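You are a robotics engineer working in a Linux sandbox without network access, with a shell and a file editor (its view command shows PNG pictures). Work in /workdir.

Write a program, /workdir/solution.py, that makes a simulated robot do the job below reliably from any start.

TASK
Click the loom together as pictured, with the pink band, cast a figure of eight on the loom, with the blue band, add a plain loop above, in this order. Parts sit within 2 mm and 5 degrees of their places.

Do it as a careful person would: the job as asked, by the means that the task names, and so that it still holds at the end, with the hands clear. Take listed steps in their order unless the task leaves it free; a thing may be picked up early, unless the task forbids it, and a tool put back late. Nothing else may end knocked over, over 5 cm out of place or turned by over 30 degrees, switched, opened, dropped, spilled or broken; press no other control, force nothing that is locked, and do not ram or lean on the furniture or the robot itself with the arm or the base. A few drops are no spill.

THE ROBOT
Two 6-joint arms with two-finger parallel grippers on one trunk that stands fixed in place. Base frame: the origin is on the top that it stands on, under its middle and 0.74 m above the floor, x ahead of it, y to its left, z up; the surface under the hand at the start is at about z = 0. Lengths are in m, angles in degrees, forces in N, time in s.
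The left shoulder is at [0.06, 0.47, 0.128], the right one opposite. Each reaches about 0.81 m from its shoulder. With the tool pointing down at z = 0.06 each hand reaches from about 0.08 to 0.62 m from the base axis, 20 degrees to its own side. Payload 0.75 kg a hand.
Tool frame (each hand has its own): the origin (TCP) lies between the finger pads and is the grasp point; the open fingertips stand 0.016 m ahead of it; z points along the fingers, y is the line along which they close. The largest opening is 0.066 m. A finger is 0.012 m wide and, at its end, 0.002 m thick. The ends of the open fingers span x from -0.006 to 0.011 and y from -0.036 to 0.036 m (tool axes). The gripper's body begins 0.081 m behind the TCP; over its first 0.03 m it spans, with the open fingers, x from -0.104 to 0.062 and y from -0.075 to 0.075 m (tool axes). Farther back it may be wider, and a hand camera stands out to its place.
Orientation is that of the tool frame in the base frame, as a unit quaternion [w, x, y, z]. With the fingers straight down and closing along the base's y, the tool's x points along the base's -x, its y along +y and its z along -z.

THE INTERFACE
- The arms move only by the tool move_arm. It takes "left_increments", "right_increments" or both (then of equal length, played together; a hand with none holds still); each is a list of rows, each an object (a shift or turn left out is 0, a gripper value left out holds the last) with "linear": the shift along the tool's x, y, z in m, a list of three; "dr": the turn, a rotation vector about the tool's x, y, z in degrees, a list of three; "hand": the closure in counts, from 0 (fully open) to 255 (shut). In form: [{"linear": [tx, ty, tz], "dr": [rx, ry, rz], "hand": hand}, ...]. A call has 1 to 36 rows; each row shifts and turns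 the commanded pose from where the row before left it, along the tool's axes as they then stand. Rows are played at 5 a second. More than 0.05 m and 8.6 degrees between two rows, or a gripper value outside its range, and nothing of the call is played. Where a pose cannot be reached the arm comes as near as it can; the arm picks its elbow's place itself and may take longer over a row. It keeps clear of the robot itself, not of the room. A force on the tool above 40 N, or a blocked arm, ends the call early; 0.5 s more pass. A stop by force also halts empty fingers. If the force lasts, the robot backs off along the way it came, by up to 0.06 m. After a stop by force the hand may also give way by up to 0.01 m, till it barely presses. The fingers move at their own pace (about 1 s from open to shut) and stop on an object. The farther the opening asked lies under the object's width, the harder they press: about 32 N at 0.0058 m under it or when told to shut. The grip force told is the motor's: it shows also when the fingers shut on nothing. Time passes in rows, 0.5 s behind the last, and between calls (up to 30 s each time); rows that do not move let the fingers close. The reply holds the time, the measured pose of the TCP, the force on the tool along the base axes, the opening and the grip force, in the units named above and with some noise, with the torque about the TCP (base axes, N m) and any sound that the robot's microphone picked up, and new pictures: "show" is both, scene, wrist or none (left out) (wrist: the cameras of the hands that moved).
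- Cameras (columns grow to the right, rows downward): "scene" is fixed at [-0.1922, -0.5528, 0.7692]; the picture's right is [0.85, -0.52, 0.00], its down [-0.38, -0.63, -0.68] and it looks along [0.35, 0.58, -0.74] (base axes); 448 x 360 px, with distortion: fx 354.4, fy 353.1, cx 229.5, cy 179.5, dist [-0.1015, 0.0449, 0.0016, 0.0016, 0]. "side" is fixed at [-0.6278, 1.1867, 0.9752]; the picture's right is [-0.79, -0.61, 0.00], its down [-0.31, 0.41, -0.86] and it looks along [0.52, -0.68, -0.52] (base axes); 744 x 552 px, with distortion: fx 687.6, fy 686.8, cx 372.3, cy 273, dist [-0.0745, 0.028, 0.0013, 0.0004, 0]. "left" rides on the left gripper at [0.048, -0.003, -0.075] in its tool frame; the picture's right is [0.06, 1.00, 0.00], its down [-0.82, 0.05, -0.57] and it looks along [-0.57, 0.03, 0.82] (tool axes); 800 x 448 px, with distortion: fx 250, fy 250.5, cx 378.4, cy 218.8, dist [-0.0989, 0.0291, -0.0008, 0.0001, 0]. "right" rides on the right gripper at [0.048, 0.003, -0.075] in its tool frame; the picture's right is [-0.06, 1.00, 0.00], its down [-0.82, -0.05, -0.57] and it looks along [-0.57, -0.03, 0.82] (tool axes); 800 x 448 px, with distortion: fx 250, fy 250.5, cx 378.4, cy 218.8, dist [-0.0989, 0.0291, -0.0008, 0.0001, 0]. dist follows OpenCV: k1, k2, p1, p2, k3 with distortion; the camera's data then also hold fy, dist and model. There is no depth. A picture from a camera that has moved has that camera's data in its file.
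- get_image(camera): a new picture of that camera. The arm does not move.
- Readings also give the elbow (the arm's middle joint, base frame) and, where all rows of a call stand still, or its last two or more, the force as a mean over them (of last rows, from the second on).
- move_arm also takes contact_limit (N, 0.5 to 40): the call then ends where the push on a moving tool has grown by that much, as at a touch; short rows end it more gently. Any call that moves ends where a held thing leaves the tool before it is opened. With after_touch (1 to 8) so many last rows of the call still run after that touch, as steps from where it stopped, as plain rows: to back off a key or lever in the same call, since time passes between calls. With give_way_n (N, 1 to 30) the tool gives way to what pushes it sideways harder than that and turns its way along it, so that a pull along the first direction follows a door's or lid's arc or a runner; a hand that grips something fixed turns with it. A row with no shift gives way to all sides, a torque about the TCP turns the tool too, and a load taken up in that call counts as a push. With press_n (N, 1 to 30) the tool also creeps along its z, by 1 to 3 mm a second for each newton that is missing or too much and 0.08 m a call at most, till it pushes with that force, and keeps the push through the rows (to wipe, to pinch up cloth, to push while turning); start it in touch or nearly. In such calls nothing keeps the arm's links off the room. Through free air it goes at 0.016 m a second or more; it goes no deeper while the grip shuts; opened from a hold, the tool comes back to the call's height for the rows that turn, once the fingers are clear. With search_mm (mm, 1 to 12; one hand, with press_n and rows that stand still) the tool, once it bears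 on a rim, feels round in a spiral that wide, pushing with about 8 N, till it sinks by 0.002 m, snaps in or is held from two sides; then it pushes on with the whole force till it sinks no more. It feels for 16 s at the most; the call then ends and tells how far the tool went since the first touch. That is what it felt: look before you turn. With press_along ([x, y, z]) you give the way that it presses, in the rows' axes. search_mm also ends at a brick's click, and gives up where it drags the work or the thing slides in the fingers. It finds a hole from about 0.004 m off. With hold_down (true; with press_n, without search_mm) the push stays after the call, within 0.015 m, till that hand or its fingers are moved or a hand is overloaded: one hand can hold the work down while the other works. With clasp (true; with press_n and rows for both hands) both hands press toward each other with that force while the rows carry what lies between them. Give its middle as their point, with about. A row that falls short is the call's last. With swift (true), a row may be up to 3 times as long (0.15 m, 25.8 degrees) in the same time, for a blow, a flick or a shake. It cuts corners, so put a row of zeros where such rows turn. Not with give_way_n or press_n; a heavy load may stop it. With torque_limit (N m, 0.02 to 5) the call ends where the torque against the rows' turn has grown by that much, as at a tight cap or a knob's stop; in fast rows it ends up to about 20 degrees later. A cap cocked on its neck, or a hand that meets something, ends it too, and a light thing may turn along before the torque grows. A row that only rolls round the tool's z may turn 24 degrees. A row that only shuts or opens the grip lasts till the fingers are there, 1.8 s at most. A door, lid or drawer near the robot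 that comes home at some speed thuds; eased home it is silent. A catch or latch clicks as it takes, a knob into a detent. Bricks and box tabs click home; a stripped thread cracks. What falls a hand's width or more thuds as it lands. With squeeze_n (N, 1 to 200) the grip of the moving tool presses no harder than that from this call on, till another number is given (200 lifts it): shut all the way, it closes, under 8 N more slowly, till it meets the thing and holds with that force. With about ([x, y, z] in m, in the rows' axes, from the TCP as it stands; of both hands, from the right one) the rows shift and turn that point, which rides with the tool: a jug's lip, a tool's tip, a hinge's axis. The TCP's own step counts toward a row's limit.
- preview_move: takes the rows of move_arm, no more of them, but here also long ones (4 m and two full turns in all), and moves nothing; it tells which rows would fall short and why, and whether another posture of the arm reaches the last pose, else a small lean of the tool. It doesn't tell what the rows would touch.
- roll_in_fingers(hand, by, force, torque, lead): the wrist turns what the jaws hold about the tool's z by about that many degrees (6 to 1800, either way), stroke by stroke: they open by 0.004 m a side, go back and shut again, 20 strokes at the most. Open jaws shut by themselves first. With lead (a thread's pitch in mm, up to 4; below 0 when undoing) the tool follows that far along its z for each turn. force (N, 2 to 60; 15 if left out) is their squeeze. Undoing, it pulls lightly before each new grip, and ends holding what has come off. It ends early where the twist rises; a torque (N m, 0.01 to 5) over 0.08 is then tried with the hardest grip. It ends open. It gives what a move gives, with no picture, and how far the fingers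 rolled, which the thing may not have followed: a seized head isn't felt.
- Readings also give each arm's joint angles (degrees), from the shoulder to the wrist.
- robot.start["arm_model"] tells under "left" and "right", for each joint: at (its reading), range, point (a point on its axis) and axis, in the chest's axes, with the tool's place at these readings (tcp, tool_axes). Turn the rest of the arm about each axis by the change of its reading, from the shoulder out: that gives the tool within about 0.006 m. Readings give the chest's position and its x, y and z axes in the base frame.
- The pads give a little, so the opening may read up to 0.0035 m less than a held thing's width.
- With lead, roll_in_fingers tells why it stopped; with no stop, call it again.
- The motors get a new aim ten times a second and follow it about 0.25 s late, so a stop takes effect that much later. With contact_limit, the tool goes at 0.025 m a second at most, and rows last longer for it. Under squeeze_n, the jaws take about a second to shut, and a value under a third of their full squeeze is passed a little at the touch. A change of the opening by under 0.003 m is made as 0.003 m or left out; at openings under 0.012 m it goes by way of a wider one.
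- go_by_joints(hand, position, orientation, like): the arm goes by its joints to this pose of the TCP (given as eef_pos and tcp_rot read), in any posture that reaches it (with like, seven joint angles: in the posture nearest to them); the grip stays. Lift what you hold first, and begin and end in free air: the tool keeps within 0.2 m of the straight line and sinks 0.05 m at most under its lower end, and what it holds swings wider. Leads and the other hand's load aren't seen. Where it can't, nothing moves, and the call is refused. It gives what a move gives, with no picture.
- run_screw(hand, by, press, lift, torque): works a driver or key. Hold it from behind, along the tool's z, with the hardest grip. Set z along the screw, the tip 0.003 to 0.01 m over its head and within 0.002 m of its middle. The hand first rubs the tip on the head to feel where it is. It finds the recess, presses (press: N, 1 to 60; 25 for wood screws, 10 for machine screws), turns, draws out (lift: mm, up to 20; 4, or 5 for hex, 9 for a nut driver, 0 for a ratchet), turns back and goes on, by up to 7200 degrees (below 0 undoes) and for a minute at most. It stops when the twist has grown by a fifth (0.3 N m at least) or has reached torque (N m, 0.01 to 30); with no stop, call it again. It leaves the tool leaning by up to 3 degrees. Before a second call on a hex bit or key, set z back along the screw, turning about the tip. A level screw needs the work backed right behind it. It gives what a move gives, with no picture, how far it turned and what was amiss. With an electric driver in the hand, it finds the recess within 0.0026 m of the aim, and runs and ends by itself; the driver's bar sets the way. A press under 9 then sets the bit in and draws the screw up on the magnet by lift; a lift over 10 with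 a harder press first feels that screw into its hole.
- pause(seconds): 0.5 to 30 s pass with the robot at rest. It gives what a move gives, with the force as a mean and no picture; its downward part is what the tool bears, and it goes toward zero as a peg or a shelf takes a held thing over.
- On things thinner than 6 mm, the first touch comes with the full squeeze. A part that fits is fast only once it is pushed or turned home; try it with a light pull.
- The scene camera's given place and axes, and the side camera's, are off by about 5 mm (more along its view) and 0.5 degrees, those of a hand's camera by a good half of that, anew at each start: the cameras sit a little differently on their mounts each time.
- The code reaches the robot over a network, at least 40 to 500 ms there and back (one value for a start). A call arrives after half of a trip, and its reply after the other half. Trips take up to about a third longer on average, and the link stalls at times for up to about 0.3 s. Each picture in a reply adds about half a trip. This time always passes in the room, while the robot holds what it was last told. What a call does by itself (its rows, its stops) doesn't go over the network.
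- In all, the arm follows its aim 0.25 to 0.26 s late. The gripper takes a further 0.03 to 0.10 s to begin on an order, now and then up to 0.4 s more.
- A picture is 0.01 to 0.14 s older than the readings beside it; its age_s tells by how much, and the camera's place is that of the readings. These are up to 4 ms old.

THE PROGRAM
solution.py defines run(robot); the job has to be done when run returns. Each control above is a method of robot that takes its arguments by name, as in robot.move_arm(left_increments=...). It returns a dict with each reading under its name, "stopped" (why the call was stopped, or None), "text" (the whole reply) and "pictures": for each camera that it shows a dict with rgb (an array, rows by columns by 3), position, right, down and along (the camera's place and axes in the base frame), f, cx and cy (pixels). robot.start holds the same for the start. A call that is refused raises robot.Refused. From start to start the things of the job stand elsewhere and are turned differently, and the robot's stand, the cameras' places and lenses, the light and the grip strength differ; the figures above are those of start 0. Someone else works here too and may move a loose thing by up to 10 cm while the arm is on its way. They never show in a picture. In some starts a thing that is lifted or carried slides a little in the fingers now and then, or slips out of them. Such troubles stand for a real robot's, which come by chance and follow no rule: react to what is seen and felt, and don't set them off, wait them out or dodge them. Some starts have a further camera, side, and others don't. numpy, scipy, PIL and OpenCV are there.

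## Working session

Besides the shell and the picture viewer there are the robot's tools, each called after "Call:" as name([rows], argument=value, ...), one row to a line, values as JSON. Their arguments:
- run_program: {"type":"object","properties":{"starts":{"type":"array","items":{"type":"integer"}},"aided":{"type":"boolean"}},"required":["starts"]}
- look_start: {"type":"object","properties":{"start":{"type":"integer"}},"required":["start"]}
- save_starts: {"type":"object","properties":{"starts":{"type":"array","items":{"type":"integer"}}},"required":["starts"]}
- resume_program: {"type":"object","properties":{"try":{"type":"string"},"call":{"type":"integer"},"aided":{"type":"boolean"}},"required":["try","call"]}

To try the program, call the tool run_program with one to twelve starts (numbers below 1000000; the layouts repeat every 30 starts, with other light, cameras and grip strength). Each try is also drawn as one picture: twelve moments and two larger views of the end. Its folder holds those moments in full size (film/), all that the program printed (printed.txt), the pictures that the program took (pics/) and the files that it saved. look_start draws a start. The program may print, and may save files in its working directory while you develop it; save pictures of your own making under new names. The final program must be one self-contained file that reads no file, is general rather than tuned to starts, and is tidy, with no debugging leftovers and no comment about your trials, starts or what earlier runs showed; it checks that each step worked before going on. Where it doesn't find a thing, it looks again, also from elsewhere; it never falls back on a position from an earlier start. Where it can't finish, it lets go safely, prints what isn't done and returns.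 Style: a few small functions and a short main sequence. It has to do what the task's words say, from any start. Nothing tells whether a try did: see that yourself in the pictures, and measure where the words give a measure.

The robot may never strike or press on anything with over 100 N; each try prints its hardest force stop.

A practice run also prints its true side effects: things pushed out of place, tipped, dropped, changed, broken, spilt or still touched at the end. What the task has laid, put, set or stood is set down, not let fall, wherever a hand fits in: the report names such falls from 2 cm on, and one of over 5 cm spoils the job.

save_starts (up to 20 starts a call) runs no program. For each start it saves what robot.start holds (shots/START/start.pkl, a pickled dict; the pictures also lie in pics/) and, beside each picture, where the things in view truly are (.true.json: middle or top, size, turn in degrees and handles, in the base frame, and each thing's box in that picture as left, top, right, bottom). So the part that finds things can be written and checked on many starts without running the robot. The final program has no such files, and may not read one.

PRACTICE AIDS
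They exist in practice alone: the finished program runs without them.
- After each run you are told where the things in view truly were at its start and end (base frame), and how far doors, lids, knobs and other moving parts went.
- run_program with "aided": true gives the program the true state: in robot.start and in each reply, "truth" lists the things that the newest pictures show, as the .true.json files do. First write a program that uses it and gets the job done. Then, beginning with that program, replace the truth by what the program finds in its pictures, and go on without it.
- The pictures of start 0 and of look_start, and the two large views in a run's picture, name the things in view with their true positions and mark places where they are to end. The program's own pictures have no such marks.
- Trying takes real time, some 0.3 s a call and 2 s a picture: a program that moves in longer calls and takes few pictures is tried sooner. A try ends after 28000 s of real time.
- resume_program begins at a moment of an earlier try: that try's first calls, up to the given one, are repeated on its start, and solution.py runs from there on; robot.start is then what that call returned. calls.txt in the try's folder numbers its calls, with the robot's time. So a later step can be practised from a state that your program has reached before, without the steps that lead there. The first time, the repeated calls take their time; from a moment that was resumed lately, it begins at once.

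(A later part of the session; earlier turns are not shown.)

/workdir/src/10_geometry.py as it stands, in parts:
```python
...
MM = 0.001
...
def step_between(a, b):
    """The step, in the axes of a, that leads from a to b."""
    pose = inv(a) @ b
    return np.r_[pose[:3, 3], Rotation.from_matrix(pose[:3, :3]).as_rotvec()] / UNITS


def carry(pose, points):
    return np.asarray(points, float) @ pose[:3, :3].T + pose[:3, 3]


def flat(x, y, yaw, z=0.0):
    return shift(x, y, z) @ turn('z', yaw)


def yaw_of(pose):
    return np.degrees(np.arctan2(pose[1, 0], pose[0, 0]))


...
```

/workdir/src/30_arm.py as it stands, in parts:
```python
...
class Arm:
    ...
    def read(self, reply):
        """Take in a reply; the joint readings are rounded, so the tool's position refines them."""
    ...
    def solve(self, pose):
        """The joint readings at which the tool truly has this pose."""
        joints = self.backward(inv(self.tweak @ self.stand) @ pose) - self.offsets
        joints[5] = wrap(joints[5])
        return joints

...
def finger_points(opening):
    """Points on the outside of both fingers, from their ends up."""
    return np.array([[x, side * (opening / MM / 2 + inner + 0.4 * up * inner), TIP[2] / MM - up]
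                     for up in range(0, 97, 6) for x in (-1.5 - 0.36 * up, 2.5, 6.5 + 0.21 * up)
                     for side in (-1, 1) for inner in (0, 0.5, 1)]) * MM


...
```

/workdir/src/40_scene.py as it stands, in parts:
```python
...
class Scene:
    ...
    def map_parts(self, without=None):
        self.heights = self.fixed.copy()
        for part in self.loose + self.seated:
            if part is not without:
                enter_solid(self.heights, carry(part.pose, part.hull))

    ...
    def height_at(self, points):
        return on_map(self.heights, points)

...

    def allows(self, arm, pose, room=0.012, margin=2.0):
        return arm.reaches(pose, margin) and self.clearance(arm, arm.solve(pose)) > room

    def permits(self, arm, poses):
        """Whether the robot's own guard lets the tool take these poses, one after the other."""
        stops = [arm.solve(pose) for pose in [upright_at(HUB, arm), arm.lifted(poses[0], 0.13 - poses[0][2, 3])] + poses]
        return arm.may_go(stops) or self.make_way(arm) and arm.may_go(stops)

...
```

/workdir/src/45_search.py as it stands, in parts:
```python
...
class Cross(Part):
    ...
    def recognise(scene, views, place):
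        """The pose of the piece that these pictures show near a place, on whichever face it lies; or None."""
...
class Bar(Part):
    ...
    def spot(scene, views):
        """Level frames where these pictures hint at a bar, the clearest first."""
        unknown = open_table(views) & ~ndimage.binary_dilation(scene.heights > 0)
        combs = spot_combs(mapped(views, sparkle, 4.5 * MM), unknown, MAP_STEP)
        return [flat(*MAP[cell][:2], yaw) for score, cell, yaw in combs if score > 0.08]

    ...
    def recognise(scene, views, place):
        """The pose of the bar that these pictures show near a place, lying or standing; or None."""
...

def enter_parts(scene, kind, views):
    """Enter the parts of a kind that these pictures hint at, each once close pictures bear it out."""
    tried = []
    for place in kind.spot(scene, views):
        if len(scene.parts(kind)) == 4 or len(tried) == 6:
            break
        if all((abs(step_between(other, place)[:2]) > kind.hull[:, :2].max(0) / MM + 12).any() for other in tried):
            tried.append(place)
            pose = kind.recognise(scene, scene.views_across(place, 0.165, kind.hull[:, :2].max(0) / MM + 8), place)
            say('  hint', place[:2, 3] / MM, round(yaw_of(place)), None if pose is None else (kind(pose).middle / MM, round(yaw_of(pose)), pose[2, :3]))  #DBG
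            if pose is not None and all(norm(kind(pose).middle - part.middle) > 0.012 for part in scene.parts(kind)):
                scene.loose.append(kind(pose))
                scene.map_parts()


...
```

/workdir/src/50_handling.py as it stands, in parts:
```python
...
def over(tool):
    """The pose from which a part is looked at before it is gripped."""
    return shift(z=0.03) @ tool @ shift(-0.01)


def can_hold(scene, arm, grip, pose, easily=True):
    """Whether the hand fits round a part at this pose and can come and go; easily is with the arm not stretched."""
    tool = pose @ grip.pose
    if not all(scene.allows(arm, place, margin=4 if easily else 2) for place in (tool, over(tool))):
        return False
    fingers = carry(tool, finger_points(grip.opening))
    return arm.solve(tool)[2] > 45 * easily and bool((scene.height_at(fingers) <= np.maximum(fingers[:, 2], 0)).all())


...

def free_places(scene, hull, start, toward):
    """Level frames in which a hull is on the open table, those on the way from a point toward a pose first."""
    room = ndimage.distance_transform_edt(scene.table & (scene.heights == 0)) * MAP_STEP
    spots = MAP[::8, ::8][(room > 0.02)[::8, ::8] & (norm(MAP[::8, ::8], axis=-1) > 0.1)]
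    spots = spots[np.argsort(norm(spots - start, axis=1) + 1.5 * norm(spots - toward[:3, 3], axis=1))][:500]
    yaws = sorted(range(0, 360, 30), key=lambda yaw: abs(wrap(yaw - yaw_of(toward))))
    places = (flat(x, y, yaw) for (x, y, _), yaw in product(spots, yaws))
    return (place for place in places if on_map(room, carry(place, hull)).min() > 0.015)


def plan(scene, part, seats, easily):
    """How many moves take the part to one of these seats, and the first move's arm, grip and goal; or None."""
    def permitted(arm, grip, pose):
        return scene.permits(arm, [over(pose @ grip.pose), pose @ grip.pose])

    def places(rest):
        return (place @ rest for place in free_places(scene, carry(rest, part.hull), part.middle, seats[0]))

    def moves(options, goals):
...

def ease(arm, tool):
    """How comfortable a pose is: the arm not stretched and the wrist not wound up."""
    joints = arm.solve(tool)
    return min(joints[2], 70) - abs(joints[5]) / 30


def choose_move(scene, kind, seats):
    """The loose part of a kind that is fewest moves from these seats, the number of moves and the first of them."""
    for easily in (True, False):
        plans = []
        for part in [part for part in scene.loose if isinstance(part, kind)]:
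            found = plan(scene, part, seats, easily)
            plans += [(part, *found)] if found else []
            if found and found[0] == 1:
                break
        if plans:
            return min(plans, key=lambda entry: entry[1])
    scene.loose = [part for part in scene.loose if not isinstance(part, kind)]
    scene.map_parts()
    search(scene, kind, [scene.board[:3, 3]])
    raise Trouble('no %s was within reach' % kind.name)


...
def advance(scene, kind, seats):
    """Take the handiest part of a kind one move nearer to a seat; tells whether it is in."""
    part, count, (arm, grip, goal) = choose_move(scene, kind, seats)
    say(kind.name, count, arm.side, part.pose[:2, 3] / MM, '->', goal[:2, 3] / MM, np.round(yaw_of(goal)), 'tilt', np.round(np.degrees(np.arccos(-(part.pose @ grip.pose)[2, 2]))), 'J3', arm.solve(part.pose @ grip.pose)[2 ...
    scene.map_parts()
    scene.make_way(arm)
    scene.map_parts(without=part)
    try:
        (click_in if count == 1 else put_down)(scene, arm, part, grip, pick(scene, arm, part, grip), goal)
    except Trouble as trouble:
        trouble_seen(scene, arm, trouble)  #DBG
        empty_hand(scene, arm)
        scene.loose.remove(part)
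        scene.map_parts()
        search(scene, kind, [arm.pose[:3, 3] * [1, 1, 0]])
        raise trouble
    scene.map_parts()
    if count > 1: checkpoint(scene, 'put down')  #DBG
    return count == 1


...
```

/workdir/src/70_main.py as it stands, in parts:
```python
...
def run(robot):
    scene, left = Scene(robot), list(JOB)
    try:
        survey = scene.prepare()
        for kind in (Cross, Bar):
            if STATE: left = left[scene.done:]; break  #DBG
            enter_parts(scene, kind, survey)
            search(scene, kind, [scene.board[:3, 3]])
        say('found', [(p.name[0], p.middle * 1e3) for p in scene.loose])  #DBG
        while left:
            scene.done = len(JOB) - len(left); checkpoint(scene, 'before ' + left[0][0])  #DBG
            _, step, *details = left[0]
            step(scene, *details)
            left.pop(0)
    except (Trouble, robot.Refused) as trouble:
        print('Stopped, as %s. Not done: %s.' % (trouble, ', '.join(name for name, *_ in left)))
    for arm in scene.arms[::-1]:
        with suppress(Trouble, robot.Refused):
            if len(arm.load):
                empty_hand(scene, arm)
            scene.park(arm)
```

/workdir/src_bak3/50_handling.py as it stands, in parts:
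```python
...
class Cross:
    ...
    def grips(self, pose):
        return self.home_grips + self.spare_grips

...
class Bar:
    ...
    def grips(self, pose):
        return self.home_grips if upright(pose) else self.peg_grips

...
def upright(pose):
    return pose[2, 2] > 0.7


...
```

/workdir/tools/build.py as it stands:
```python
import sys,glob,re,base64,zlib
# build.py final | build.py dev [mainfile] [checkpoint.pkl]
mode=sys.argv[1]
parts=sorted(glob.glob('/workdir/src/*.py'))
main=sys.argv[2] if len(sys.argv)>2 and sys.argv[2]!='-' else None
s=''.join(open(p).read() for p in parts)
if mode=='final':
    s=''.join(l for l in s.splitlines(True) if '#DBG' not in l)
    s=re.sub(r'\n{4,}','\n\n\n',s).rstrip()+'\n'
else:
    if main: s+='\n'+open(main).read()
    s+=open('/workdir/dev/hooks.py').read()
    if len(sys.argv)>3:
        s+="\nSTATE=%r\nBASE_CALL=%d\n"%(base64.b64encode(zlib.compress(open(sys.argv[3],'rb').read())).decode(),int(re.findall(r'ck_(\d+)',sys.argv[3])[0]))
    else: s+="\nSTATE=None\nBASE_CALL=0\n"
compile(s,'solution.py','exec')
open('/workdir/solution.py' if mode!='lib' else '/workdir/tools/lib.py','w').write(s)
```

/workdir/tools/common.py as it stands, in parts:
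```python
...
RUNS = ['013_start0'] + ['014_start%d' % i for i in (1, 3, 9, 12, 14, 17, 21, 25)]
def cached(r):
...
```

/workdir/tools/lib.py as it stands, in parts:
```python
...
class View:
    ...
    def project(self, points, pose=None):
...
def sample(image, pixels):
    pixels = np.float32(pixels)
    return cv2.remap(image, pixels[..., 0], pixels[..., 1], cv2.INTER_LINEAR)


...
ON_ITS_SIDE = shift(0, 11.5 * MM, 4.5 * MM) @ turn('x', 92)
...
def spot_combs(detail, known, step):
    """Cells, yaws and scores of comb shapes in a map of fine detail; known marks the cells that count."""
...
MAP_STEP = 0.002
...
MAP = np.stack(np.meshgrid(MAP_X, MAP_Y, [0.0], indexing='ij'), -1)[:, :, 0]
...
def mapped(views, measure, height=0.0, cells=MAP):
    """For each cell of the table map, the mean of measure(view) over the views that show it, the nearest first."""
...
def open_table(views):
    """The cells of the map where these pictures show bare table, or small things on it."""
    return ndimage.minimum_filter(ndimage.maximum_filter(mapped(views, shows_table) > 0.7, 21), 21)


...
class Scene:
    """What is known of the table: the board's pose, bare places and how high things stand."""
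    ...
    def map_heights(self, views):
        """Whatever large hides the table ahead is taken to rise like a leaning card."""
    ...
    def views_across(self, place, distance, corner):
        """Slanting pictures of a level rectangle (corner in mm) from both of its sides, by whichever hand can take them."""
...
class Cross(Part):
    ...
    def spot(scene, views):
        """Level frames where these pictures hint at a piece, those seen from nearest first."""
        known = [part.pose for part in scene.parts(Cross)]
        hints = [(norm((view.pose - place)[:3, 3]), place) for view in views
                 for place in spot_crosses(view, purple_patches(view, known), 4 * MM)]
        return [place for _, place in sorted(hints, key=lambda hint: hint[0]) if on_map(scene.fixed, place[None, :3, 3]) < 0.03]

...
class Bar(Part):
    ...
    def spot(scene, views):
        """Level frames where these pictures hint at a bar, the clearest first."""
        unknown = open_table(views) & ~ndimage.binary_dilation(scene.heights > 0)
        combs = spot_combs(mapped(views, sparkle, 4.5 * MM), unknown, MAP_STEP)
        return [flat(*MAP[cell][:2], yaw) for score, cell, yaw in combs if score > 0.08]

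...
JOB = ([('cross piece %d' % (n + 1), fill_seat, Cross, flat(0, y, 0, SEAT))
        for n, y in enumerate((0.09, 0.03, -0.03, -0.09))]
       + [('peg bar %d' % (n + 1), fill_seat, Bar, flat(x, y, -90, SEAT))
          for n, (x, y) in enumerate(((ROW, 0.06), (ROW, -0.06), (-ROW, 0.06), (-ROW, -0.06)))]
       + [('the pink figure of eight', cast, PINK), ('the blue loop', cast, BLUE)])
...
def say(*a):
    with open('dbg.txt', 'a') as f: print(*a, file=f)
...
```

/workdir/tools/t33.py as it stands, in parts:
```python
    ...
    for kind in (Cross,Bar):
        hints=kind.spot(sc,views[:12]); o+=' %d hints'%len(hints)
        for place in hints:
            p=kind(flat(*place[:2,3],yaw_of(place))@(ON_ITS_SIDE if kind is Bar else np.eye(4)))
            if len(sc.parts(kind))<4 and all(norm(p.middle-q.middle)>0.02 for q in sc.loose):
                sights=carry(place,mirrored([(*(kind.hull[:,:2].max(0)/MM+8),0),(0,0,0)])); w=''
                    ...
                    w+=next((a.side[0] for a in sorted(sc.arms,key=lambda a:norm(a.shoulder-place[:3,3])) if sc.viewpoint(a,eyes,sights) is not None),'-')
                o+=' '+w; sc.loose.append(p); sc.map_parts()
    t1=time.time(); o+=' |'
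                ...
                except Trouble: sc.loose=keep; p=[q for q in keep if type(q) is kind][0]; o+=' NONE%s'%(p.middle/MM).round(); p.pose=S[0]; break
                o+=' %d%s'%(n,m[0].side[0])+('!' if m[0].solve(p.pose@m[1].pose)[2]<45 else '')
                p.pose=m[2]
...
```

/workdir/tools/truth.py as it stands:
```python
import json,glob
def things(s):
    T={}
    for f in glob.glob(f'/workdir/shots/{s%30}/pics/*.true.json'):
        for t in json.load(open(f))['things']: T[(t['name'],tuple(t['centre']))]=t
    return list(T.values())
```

```bash
cd /workdir; python - <<'EOF'
def sub(f, old, new, n=1):
    s=open(f).read(); assert s.count(old)>=1, (f, old[:60]); open(f,'w').write(s.replace(old,new))
def between(f, a, b, new):
    s=open(f).read(); i=s.index(a); j=s.index(b,i) if b else len(s); open(f,'w').write(s[:i]+new+s[j:])
f='src/50_handling.py'
between(f,'def can_hold','def free_places','''def can_hold(scene, arm, grip, pose, bend):
    """Whether the hand fits round a part at this pose and can come and go, with its elbow bent at least so far."""
    tool = pose @ grip.pose
    if not (arm.solve(tool)[2] > bend and all(scene.allows(arm, place) for place in (tool, over(tool)))):
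        return False
    fingers = carry(tool, finger_points(grip.opening))
    return bool((scene.height_at(fingers) <= np.maximum(fingers[:, 2], 0)).all())


def holds(scene, part, pose, bend):
    return ((arm, grip) for grip in part.grips(pose) for arm in scene.arms if can_hold(scene, arm, grip, pose, bend))


''')
between(f,'def plan(','def ease(','''def plan(scene, part, seats, bend):
    """How many moves take the part to one of these seats, and the first move's arm, grip and goal; or None."""
    def permitted(arm, grip, pose):
        return scene.permits(arm, [over(pose @ grip.pose), pose @ grip.pose])

    def places(rest):
        return (place @ rest for place in free_places(scene, carry(rest, part.hull), part.middle, seats[0]))

    def moves(options, goals):
        return ((arm, grip, goal) for goal in goals for arm, grip in options
                if (goal @ grip.pose)[2, 2] < -0.57 and can_hold(scene, arm, grip, goal, max(bend, 35) + 2))

    def finishes(pose, bend):
        return (end for end in ends if upright(pose) and can_hold(scene, *end[:2], pose, bend))

    scene.map_parts(without=part)
    ends = [(arm, grip, seat) for seat, grip, arm in product(seats, part.home_grips, scene.arms)
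            if scene.allows(arm, over(seat @ grip.pose)) and arm.solve(seat @ grip.pose)[2] > 45]
    ends.sort(key=lambda end: -ease(end[0], end[2] @ end[1].pose))
    for arm, grip, seat in finishes(part.pose, bend):
        if permitted(arm, grip, part.pose) and permitted(arm, grip, seat):
            return 1, (arm, grip, seat)
    ends = [end for end in ends if permitted(*end)]
    first = list(islice((hold for hold in holds(scene, part, part.pose, bend) if permitted(*hold, part.pose)), 6))
    stands = list(islice((place for place in places(np.eye(4)) if any(finishes(place, max(bend, 35) + 2))), 300 * bool(first)))
    for move in islice(moves(first, stands), 20):
        if permitted(*move):
            return 2, move
    for rest in part.rests if stands else []:
        for move in islice(moves(first, places(rest)), 300):
            if any(moves(list(islice(holds(scene, part, move[2], max(bend, 35) + 2), 6)), stands[::3])) and permitted(*move):
                return 3, move
    return None


''')
sub(f,'for easily in (True, False):','for bend in (45, 35, 20):')
sub(f,'plan(scene, part, seats, easily)','plan(scene, part, seats, bend)')
sub('src/40_scene.py','room=0.012, margin=2.0','room=0.012, margin=3.0')
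EOF
python tools/build.py lib -; cd tools; sed -i "s/+('!' if m\[0\].solve(p.pose@m\[1\].pose)\[2\]<45 else '')/+(lambda j: '!%d'%j if j<45 else '')(m[0].solve(p.pose@m[1].pose)[2])/" t33.py; time python t33.py
```

```text
013_start0 [184. -27.] 9s 1s  16 hints rr rr rr rr 30 hints ll ll ll ll | 1r, 1r, 1r, 1r, 2l 1l, NONE[ 88. 202.   4.], 2l 1r, 2l 1l,
014_start1 [ 234. -128.] 9s 3s  9 hints rr rr rr rr 45 hints rr ll ll ll | 1r, 1r, 1r, 1r, 2r 1r, 2l 1r, 2l 1r, 2l 1r,
014_start3 [ 290. -131.] 9s 3s  19 hints rr rr rr rr 59 hints rr ll ll ll | 1r, 1r, 1r, 1r, 2r 1r, 2l 1r, 2r 1r, 2l 1r,
014_start9 [281.  68.] 9s 3s  14 hints rr rr rr rr 66 hints ll ll ll ll | 1l, 2r 1l, 1r, 1r, 2l 1l, 3l 2l 1l, NONE[152. 276.   4.], 2l 1l,
014_start12 [284. -29.] 11s 2s  16 hints rr rr ll rr 70 hints ll r- r- ll | 1l, 1r, 1r, 1r, 2l 1l, 2l 1r, NONE[442. -58.   4.], 2l 1r,
014_start14 [235. -79.] 10s 2s  14 hints rr rr rr ll 37 hints l- ll ll l- | 1r, 1r, 1r, 1r, 2l 1r, 2l 1r, NONE[412.   4.   4.], 2r 1r,
014_start17 [136. -81.] 10s 5s  11 hints rr rr rr ll 13 hints ll ll ll ll | 1r, 1r, 1r, 1r, 2l 1r, 2l 1r, 2l 1l, 3l 2l 1r,
014_start21 [283.  71.] 9s 9s  20 hints rr rr rr rr 61 hints ll ll ll ll | 2r 1l, 2r 1l, 1r, 1r, 2l 1l, 2l 1l, 3l 2l 1l, 3l 2l 1l,
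014_start25 [234.  21.] 10s 3s  24 hints rr rr rr -l 25 hints ll ll ll ll | 1l, 1r, 1r, 1r, 2l 1l, 3l 2l 1r, NONE[392. 270.   4.], 3l 2r 1r,
real	2m0.052s
user	1m48.780s
sys	0m2.285s
```

```bash
cd /workdir/tools; cat > t60.py <<'EOF'
from common import *
Scene.permits=lambda *a: True
log,V,sc,views=cached('013_start0'); sc.map_heights(views)
seat=sc.board@JOB[5][3]
for g in Bar.home_grips:
    for a in sc.arms: print(a.side,a.solve(seat@g.pose),sc.allows(a,over(seat@g.pose)))
hints=Bar.spot(sc,views[:12])[:4]; sc.loose=[Bar(h@ON_ITS_SIDE) for h in hints]
for p in sc.loose:
    print(p.middle,len(p.grips(p.pose)),[(lambda r:r and r[0])(plan(sc,p,[seat],b)) for b in (45,35,20)])
p=sc.loose.pop(0); p.pose=sc.board@JOB[4][3]; sc.seated.append(p)
for p in sc.loose:
    print(p.middle,len(p.grips(p.pose)),[(lambda r:r and r[0])(plan(sc,p,[seat],b)) for b in (45,35,20)])
EOF
python t60.py
```

```text
left [ 74.56  53.82  40.21   4.02  85.44 -14.07] True
right [ 70.85  18.44 104.    -2.75  56.48 160.51] True
left [ 74.44  52.04  43.64   4.02  83.78 165.79] True
right [ 71.09  19.19 102.8   -2.76  56.94 -19.25] True
[0.09 0.2  0.  ] 20 [None, None, None]
[0.19 0.27 0.  ] 20 [2, 2, 2]
[0.11 0.2  0.  ] 20 [None, None, None]
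[0.07 0.21 0.  ] 20 [None, None, None]
[0.19 0.27 0.  ] 20 [2, 2, 2]
[0.11 0.2  0.  ] 20 [2, 2, 2]
[0.07 0.21 0.  ] 20 [3, 3, 3]
```

```bash
cd /workdir/tools; cat > t61.py <<'EOF'
from common import *
import truth
for r in RUNS:
    log,V,sc,views=cached(r); sc.map_heights(views)
    T=[np.array(t['centre'][:2]) for t in truth.things(int(r.split('start')[1])) if 'bar' in t['name']]
    unknown = open_table(views[:12]) & ~ndimage.binary_dilation(sc.heights > 0)
    combs=spot_combs(mapped(views[:12], sparkle, 4.5 * MM), unknown, MAP_STEP); kept=[]; o=''
    for s,cell,yaw in combs:
        p=flat(*MAP[cell][:2],yaw)
        if s>0.05 and all((abs(step_between(b,p)[:2])>[100,16]).any() for b in kept) and len(kept)<10:
            kept.append(p); d=min(norm(p[:2,3]-t) for t in T)
            o+=' %.2f'%s+('T%.0f'%(d/MM) if d<0.03 else '(%.0f,%.0f)'%tuple(p[:2,3]/MM))
    print(r,(sc.board[:2,3]/MM).round(),o)
EOF
python t61.py
```

```text
013_start0 [184. -27.]  0.37T3 0.33T2 0.29T4 0.29T4 0.19(354,-40) 0.16(252,-194) 0.15(256,-114) 0.15(214,-184) 0.14(66,-322) 0.12T26
014_start1 [ 234. -128.]  0.35T2 0.35T6 0.28T6 0.28T4 0.16(462,4) 0.16(228,-318) 0.16(290,-520) 0.16(256,-400) 0.15(418,-632) 0.13(434,-652)
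014_start3 [ 290. -131.]  0.37T6 0.34T4 0.33T4 0.30T4 0.18(516,-30) 0.18(408,-318) 0.18(456,-198) 0.16(568,-600) 0.16(372,-230) 0.16(514,-134)
014_start9 [281.  68.]  0.32T4 0.31T4 0.28T4 0.24T6 0.17(-80,310) 0.16(286,-158) 0.15(144,-64) 0.14(174,-338) 0.13(206,-238) 0.13(84,-58)
014_start12 [284. -29.]  0.40T4 0.34T5 0.27T3 0.27T2 0.17(396,-206) 0.15(114,-144) 0.15(480,360) 0.15(206,0) 0.15(466,-520) 0.14(184,-380)
014_start14 [235. -79.]  0.31T5 0.27T6 0.26T6 0.24T3 0.15(168,-294) 0.15(322,-346) 0.14(206,-388) 0.14(148,0) 0.13(364,668) 0.13(464,-10)
014_start17 [136. -81.]  0.28T2 0.22T2 0.21T1 0.20T1 0.14(52,-280) 0.14(74,80) 0.14(222,-260) 0.13(196,-382) 0.12(58,-258) 0.09(64,368)
014_start21 [283.  71.]  0.31T6 0.29T6 0.27T3 0.27T5 0.20(430,-276) 0.16(508,246) 0.16(268,-176) 0.16(346,-172) 0.16(168,-126) 0.15(470,-52)
014_start25 [234.  21.]  0.23T7 0.21T3 0.20T4 0.18(380,-130) 0.17T4 0.16(342,-220) 0.16(416,112) 0.15(220,-196) 0.14(180,-180) 0.10(460,56)
```

```bash
cd /workdir; python - <<'EOF'
def sub(f, old, new, n=1):
    s=open(f).read(); assert s.count(old)>=1, (f, old[:60]); open(f,'w').write(s.replace(old,new))
def between(f, a, b, new):
    s=open(f).read(); i=s.index(a); j=s.index(b,i) if b else len(s); open(f,'w').write(s[:i]+new+s[j:])
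f='src/45_search.py'
between(f,'def enter_parts',None,'''def follow_hints(scene, kind, views, tried):
    """Enter the parts of a kind that these pictures hint at, each once close pictures bear it out."""
    half, most = kind.hull[:, :2].max(0) / MM, len(tried) + 7 - len(scene.parts(kind))
    for place in kind.spot(scene, views):
        if len(scene.parts(kind)) < 4 and len(tried) < most and all(
                (abs(step_between(other, place)[:2]) > [1.8 * half[0], 16]).any() for other in tried):
            pose = kind.recognise(scene, scene.views_across(place, 0.165, half + 8), place)
            say('  hint', place[:2, 3] / MM, round(yaw_of(place)), None if pose is None else (kind(pose).middle / MM, round(yaw_of(pose)), pose[2, :3]))  #DBG
            tried.append(place)
            if pose is not None and all(norm(kind(pose).middle - part.middle) > 0.012 for part in scene.parts(kind)):
                scene.loose.append(kind(pose))
                scene.map_parts()


def search(scene, kind, near, views=()):
    """Find the missing parts of a kind: in these pictures, else round a place, else from there outward all over the table."""
    grid = [np.array([x, y]) for x in (0.0, 0.2, 0.4) for y in np.arange(-0.6, 0.61, 0.2) if scene.sides[0] < y < scene.sides[1]]
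    spots, tried = [near[:2]] + sorted(grid, key=lambda spot: norm(spot - near[:2])), []
    while len(scene.parts(kind)) < 4 and (views or spots):
        say(' search', spots[:1])  #DBG
        follow_hints(scene, kind, views or scene.views_across(flat(*spots.pop(0), 0), 0.25, (70, 70)), tried)
        views = ()
''')
sub(f,'if score > 0.08]','if score > 0.1]')
sub('src/50_handling.py','search(scene, kind, [scene.board[:3, 3]])','search(scene, kind, scene.board[:3, 3])')
sub('src/50_handling.py','search(scene, kind, [arm.pose[:3, 3] * [1, 1, 0]])','search(scene, kind, arm.pose[:3, 3])')
sub('src/70_main.py','''            enter_parts(scene, kind, survey)
            search(scene, kind, [scene.board[:3, 3]])
''','''            search(scene, kind, scene.board[:3, 3], survey)
''')
s=open('tools/t33.py').read()
s=s.replace("all(norm(p.middle-q.middle)>0.02 for q in sc.loose)","all((abs(step_between(o_,place)[:2])>[1.8*kind.hull[:,0].max()/MM,16]).any() for o_ in tried)").replace("o+=' %d hints'%len(hints)","o+=' %d hints'%len(hints); tried=[]").replace("o+=' '+w;","o+=' '+w; tried.append(place);")
open('tools/t33.py','w').write(s)
EOF
python tools/build.py lib -; cd tools; time python t33.py
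```

```text
013_start0 [184. -27.] 9s 3s  16 hints rr rr rr rr 24 hints ll ll ll ll | 1r, 1r, 1r, 1r, 2l 1l, 2l 1r, 2l 1l, 2l 1l,
014_start1 [ 234. -128.] 10s 2s  9 hints rr rr rr rr 35 hints rr ll ll ll | 1r, 1r, 1r, 1r, 2r 1r, 2l 1r, 2l 1r, 2l 1r,
014_start3 [ 290. -131.] 8s 3s  19 hints rr rr rr rr 45 hints rr ll ll ll | 1r, 1r, 1r, 1r, 2r 1r, 2l 1r, 2r 1r, 2l 1r,
014_start9 [281.  68.] 9s 6s  14 hints rr rr rr rr 51 hints ll ll ll ll | 1l, 2r 1l, 1r, 1r, 2l 1l, 2l 1l, 3l 2l 1l, 3l 2l 1l,
014_start12 [284. -29.] 9s 3s  16 hints rr rr ll rr 57 hints ll r- ll ll | 1l, 1r, 1r, 1r, 2l 1l, 2l 1r, 2l 1l, 2r 1r,
014_start14 [235. -79.] 9s 2s  14 hints rr rr rr ll 26 hints l- ll ll ll | 1r, 1r, 1r, 1r, 2l 1r, 2l 1r, 2l 1r, 2l 1r,
014_start17 [136. -81.] 9s 5s  11 hints rr rr rr ll 9 hints ll ll ll ll | 1r, 1r, 1r, 1r, 2l 1r, 2l 1r, 2l 1l, 3l 2l 1r,
014_start21 [283.  71.] 9s 8s  20 hints rr rr rr rr 40 hints ll ll ll ll | 2r 1l, 2r 1l, 1r, 1r, 2l 1l, 2l 1l, 3l 2l 1l, 3l 2l 1l,
014_start25 [234.  21.] 10s 7s  24 hints rr rr rr -l 21 hints ll ll ll ll | 1l, 1r, 1r, 1r, 2l 1l, 3l 2l 1r, 3l 2l 1l, 3l 2r 1r,
real	2m3.291s
user	1m52.646s
sys	0m2.220s
```

```bash
cd /workdir/tools; cat > t62.py <<'EOF'
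from common import *
import time
lib.say=print
log,V,sc,views=cached('013_start0'); sc.map_heights(views)
for kind in (Cross,Bar):
    for place in kind.spot(sc,views[:12])[:4]:
        vs=sorted([v for v in views if sample(v.free,v.project(carry(place,kind.hull))[None]).min()>0.9],key=lambda v:norm((v.pose-place)[:3,3]))[:2]
        t0=time.time(); p=kind.recognise(sc,vs,place); print(place[:3,3],None if p is None else (kind(p).middle,p[2,:3]),'%.1fs'%(time.time()-t0))
    print(kind.recognise(sc,[],place), kind.recognise(sc,vs[:1],place) is None, kind.spot(sc,[]))
EOF
python t62.py
```

```text
  recognise ['r13', 'r9'] 0.0021 [0.86 0.85 0.66 0.72]
[ 0.26 -0.11  0.  ] (array([ 0.26, -0.11,  0.  ]), array([0., 0., 1.])) 1.5s
  recognise ['l11', 'r4'] 0.0058 [0.68 0.6  0.65 0.58]
[ 0.25 -0.19  0.  ] (array([ 0.25, -0.19,  0.  ]), array([0., 0., 1.])) 1.4s
  recognise ['r15', 'l15'] 0.0006 [0.88 0.68 0.79 0.7 ]
[ 0.35 -0.04  0.  ] (array([ 0.35, -0.04,  0.  ]), array([ 0., -0.,  1.])) 1.4s
  recognise ['l11', 'r4'] 0.0059 [0.68 0.6  0.65 0.58]
[ 0.25 -0.19  0.  ] (array([ 0.25, -0.19,  0.  ]), array([0., 0., 1.])) 1.5s
  recognise [] 1 []
  recognise ['l11'] 0.0007 [0.58 0.47 0.49 0.43]
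None True []
  recognise ['l10', 'l5'] [[0.25, 0.02], [0.22, 0.0], [0.22, 0.01], [0.03, 0.18], [0.06, 0.18]] [0.03, 0.34]
[0.09 0.2  0.  ] (array([0.09, 0.2 , 0.  ]), array([ 0.  ,  1.  , -0.03])) 2.6s
  recognise ['l3', 'l4'] [[0.03, 0.1], [0.03, 0.09], [0.04, 0.03], [0.12, 0.11], [0.13, 0.11]] [0.04, 0.04]
[0.19 0.27 0.  ] None 2.4s
  recognise ['l10', 'l5'] [[0.24, 0.02], [0.11, 0.0], [0.22, 0.01], [0.08, 0.17], [0.05, 0.18]] [0.09, 0.36]
[0.11 0.2  0.  ] (array([0.09, 0.2 , 0.  ]), array([-0.  ,  1.  , -0.03])) 2.2s
  recognise ['l10', 'l6'] [[0.23, 0.04], [0.11, 0.03], [0.2, 0.0], [0.02, 0.12], [0.06, 0.11]] [0.05, -0.01]
[0.07 0.21 0.  ] (array([0.09, 0.2 , 0.  ]), array([ 0.  ,  1.  , -0.04])) 2.4s
  recognise [] [[], [], [], [], []] []
  recognise ['l10'] [[0.23], [0.11], [0.2], [0.02], [0.06]] [0.05]
None False []
```

```bash
cd /workdir; python tools/build.py dev -
```

```text
(no output)
```

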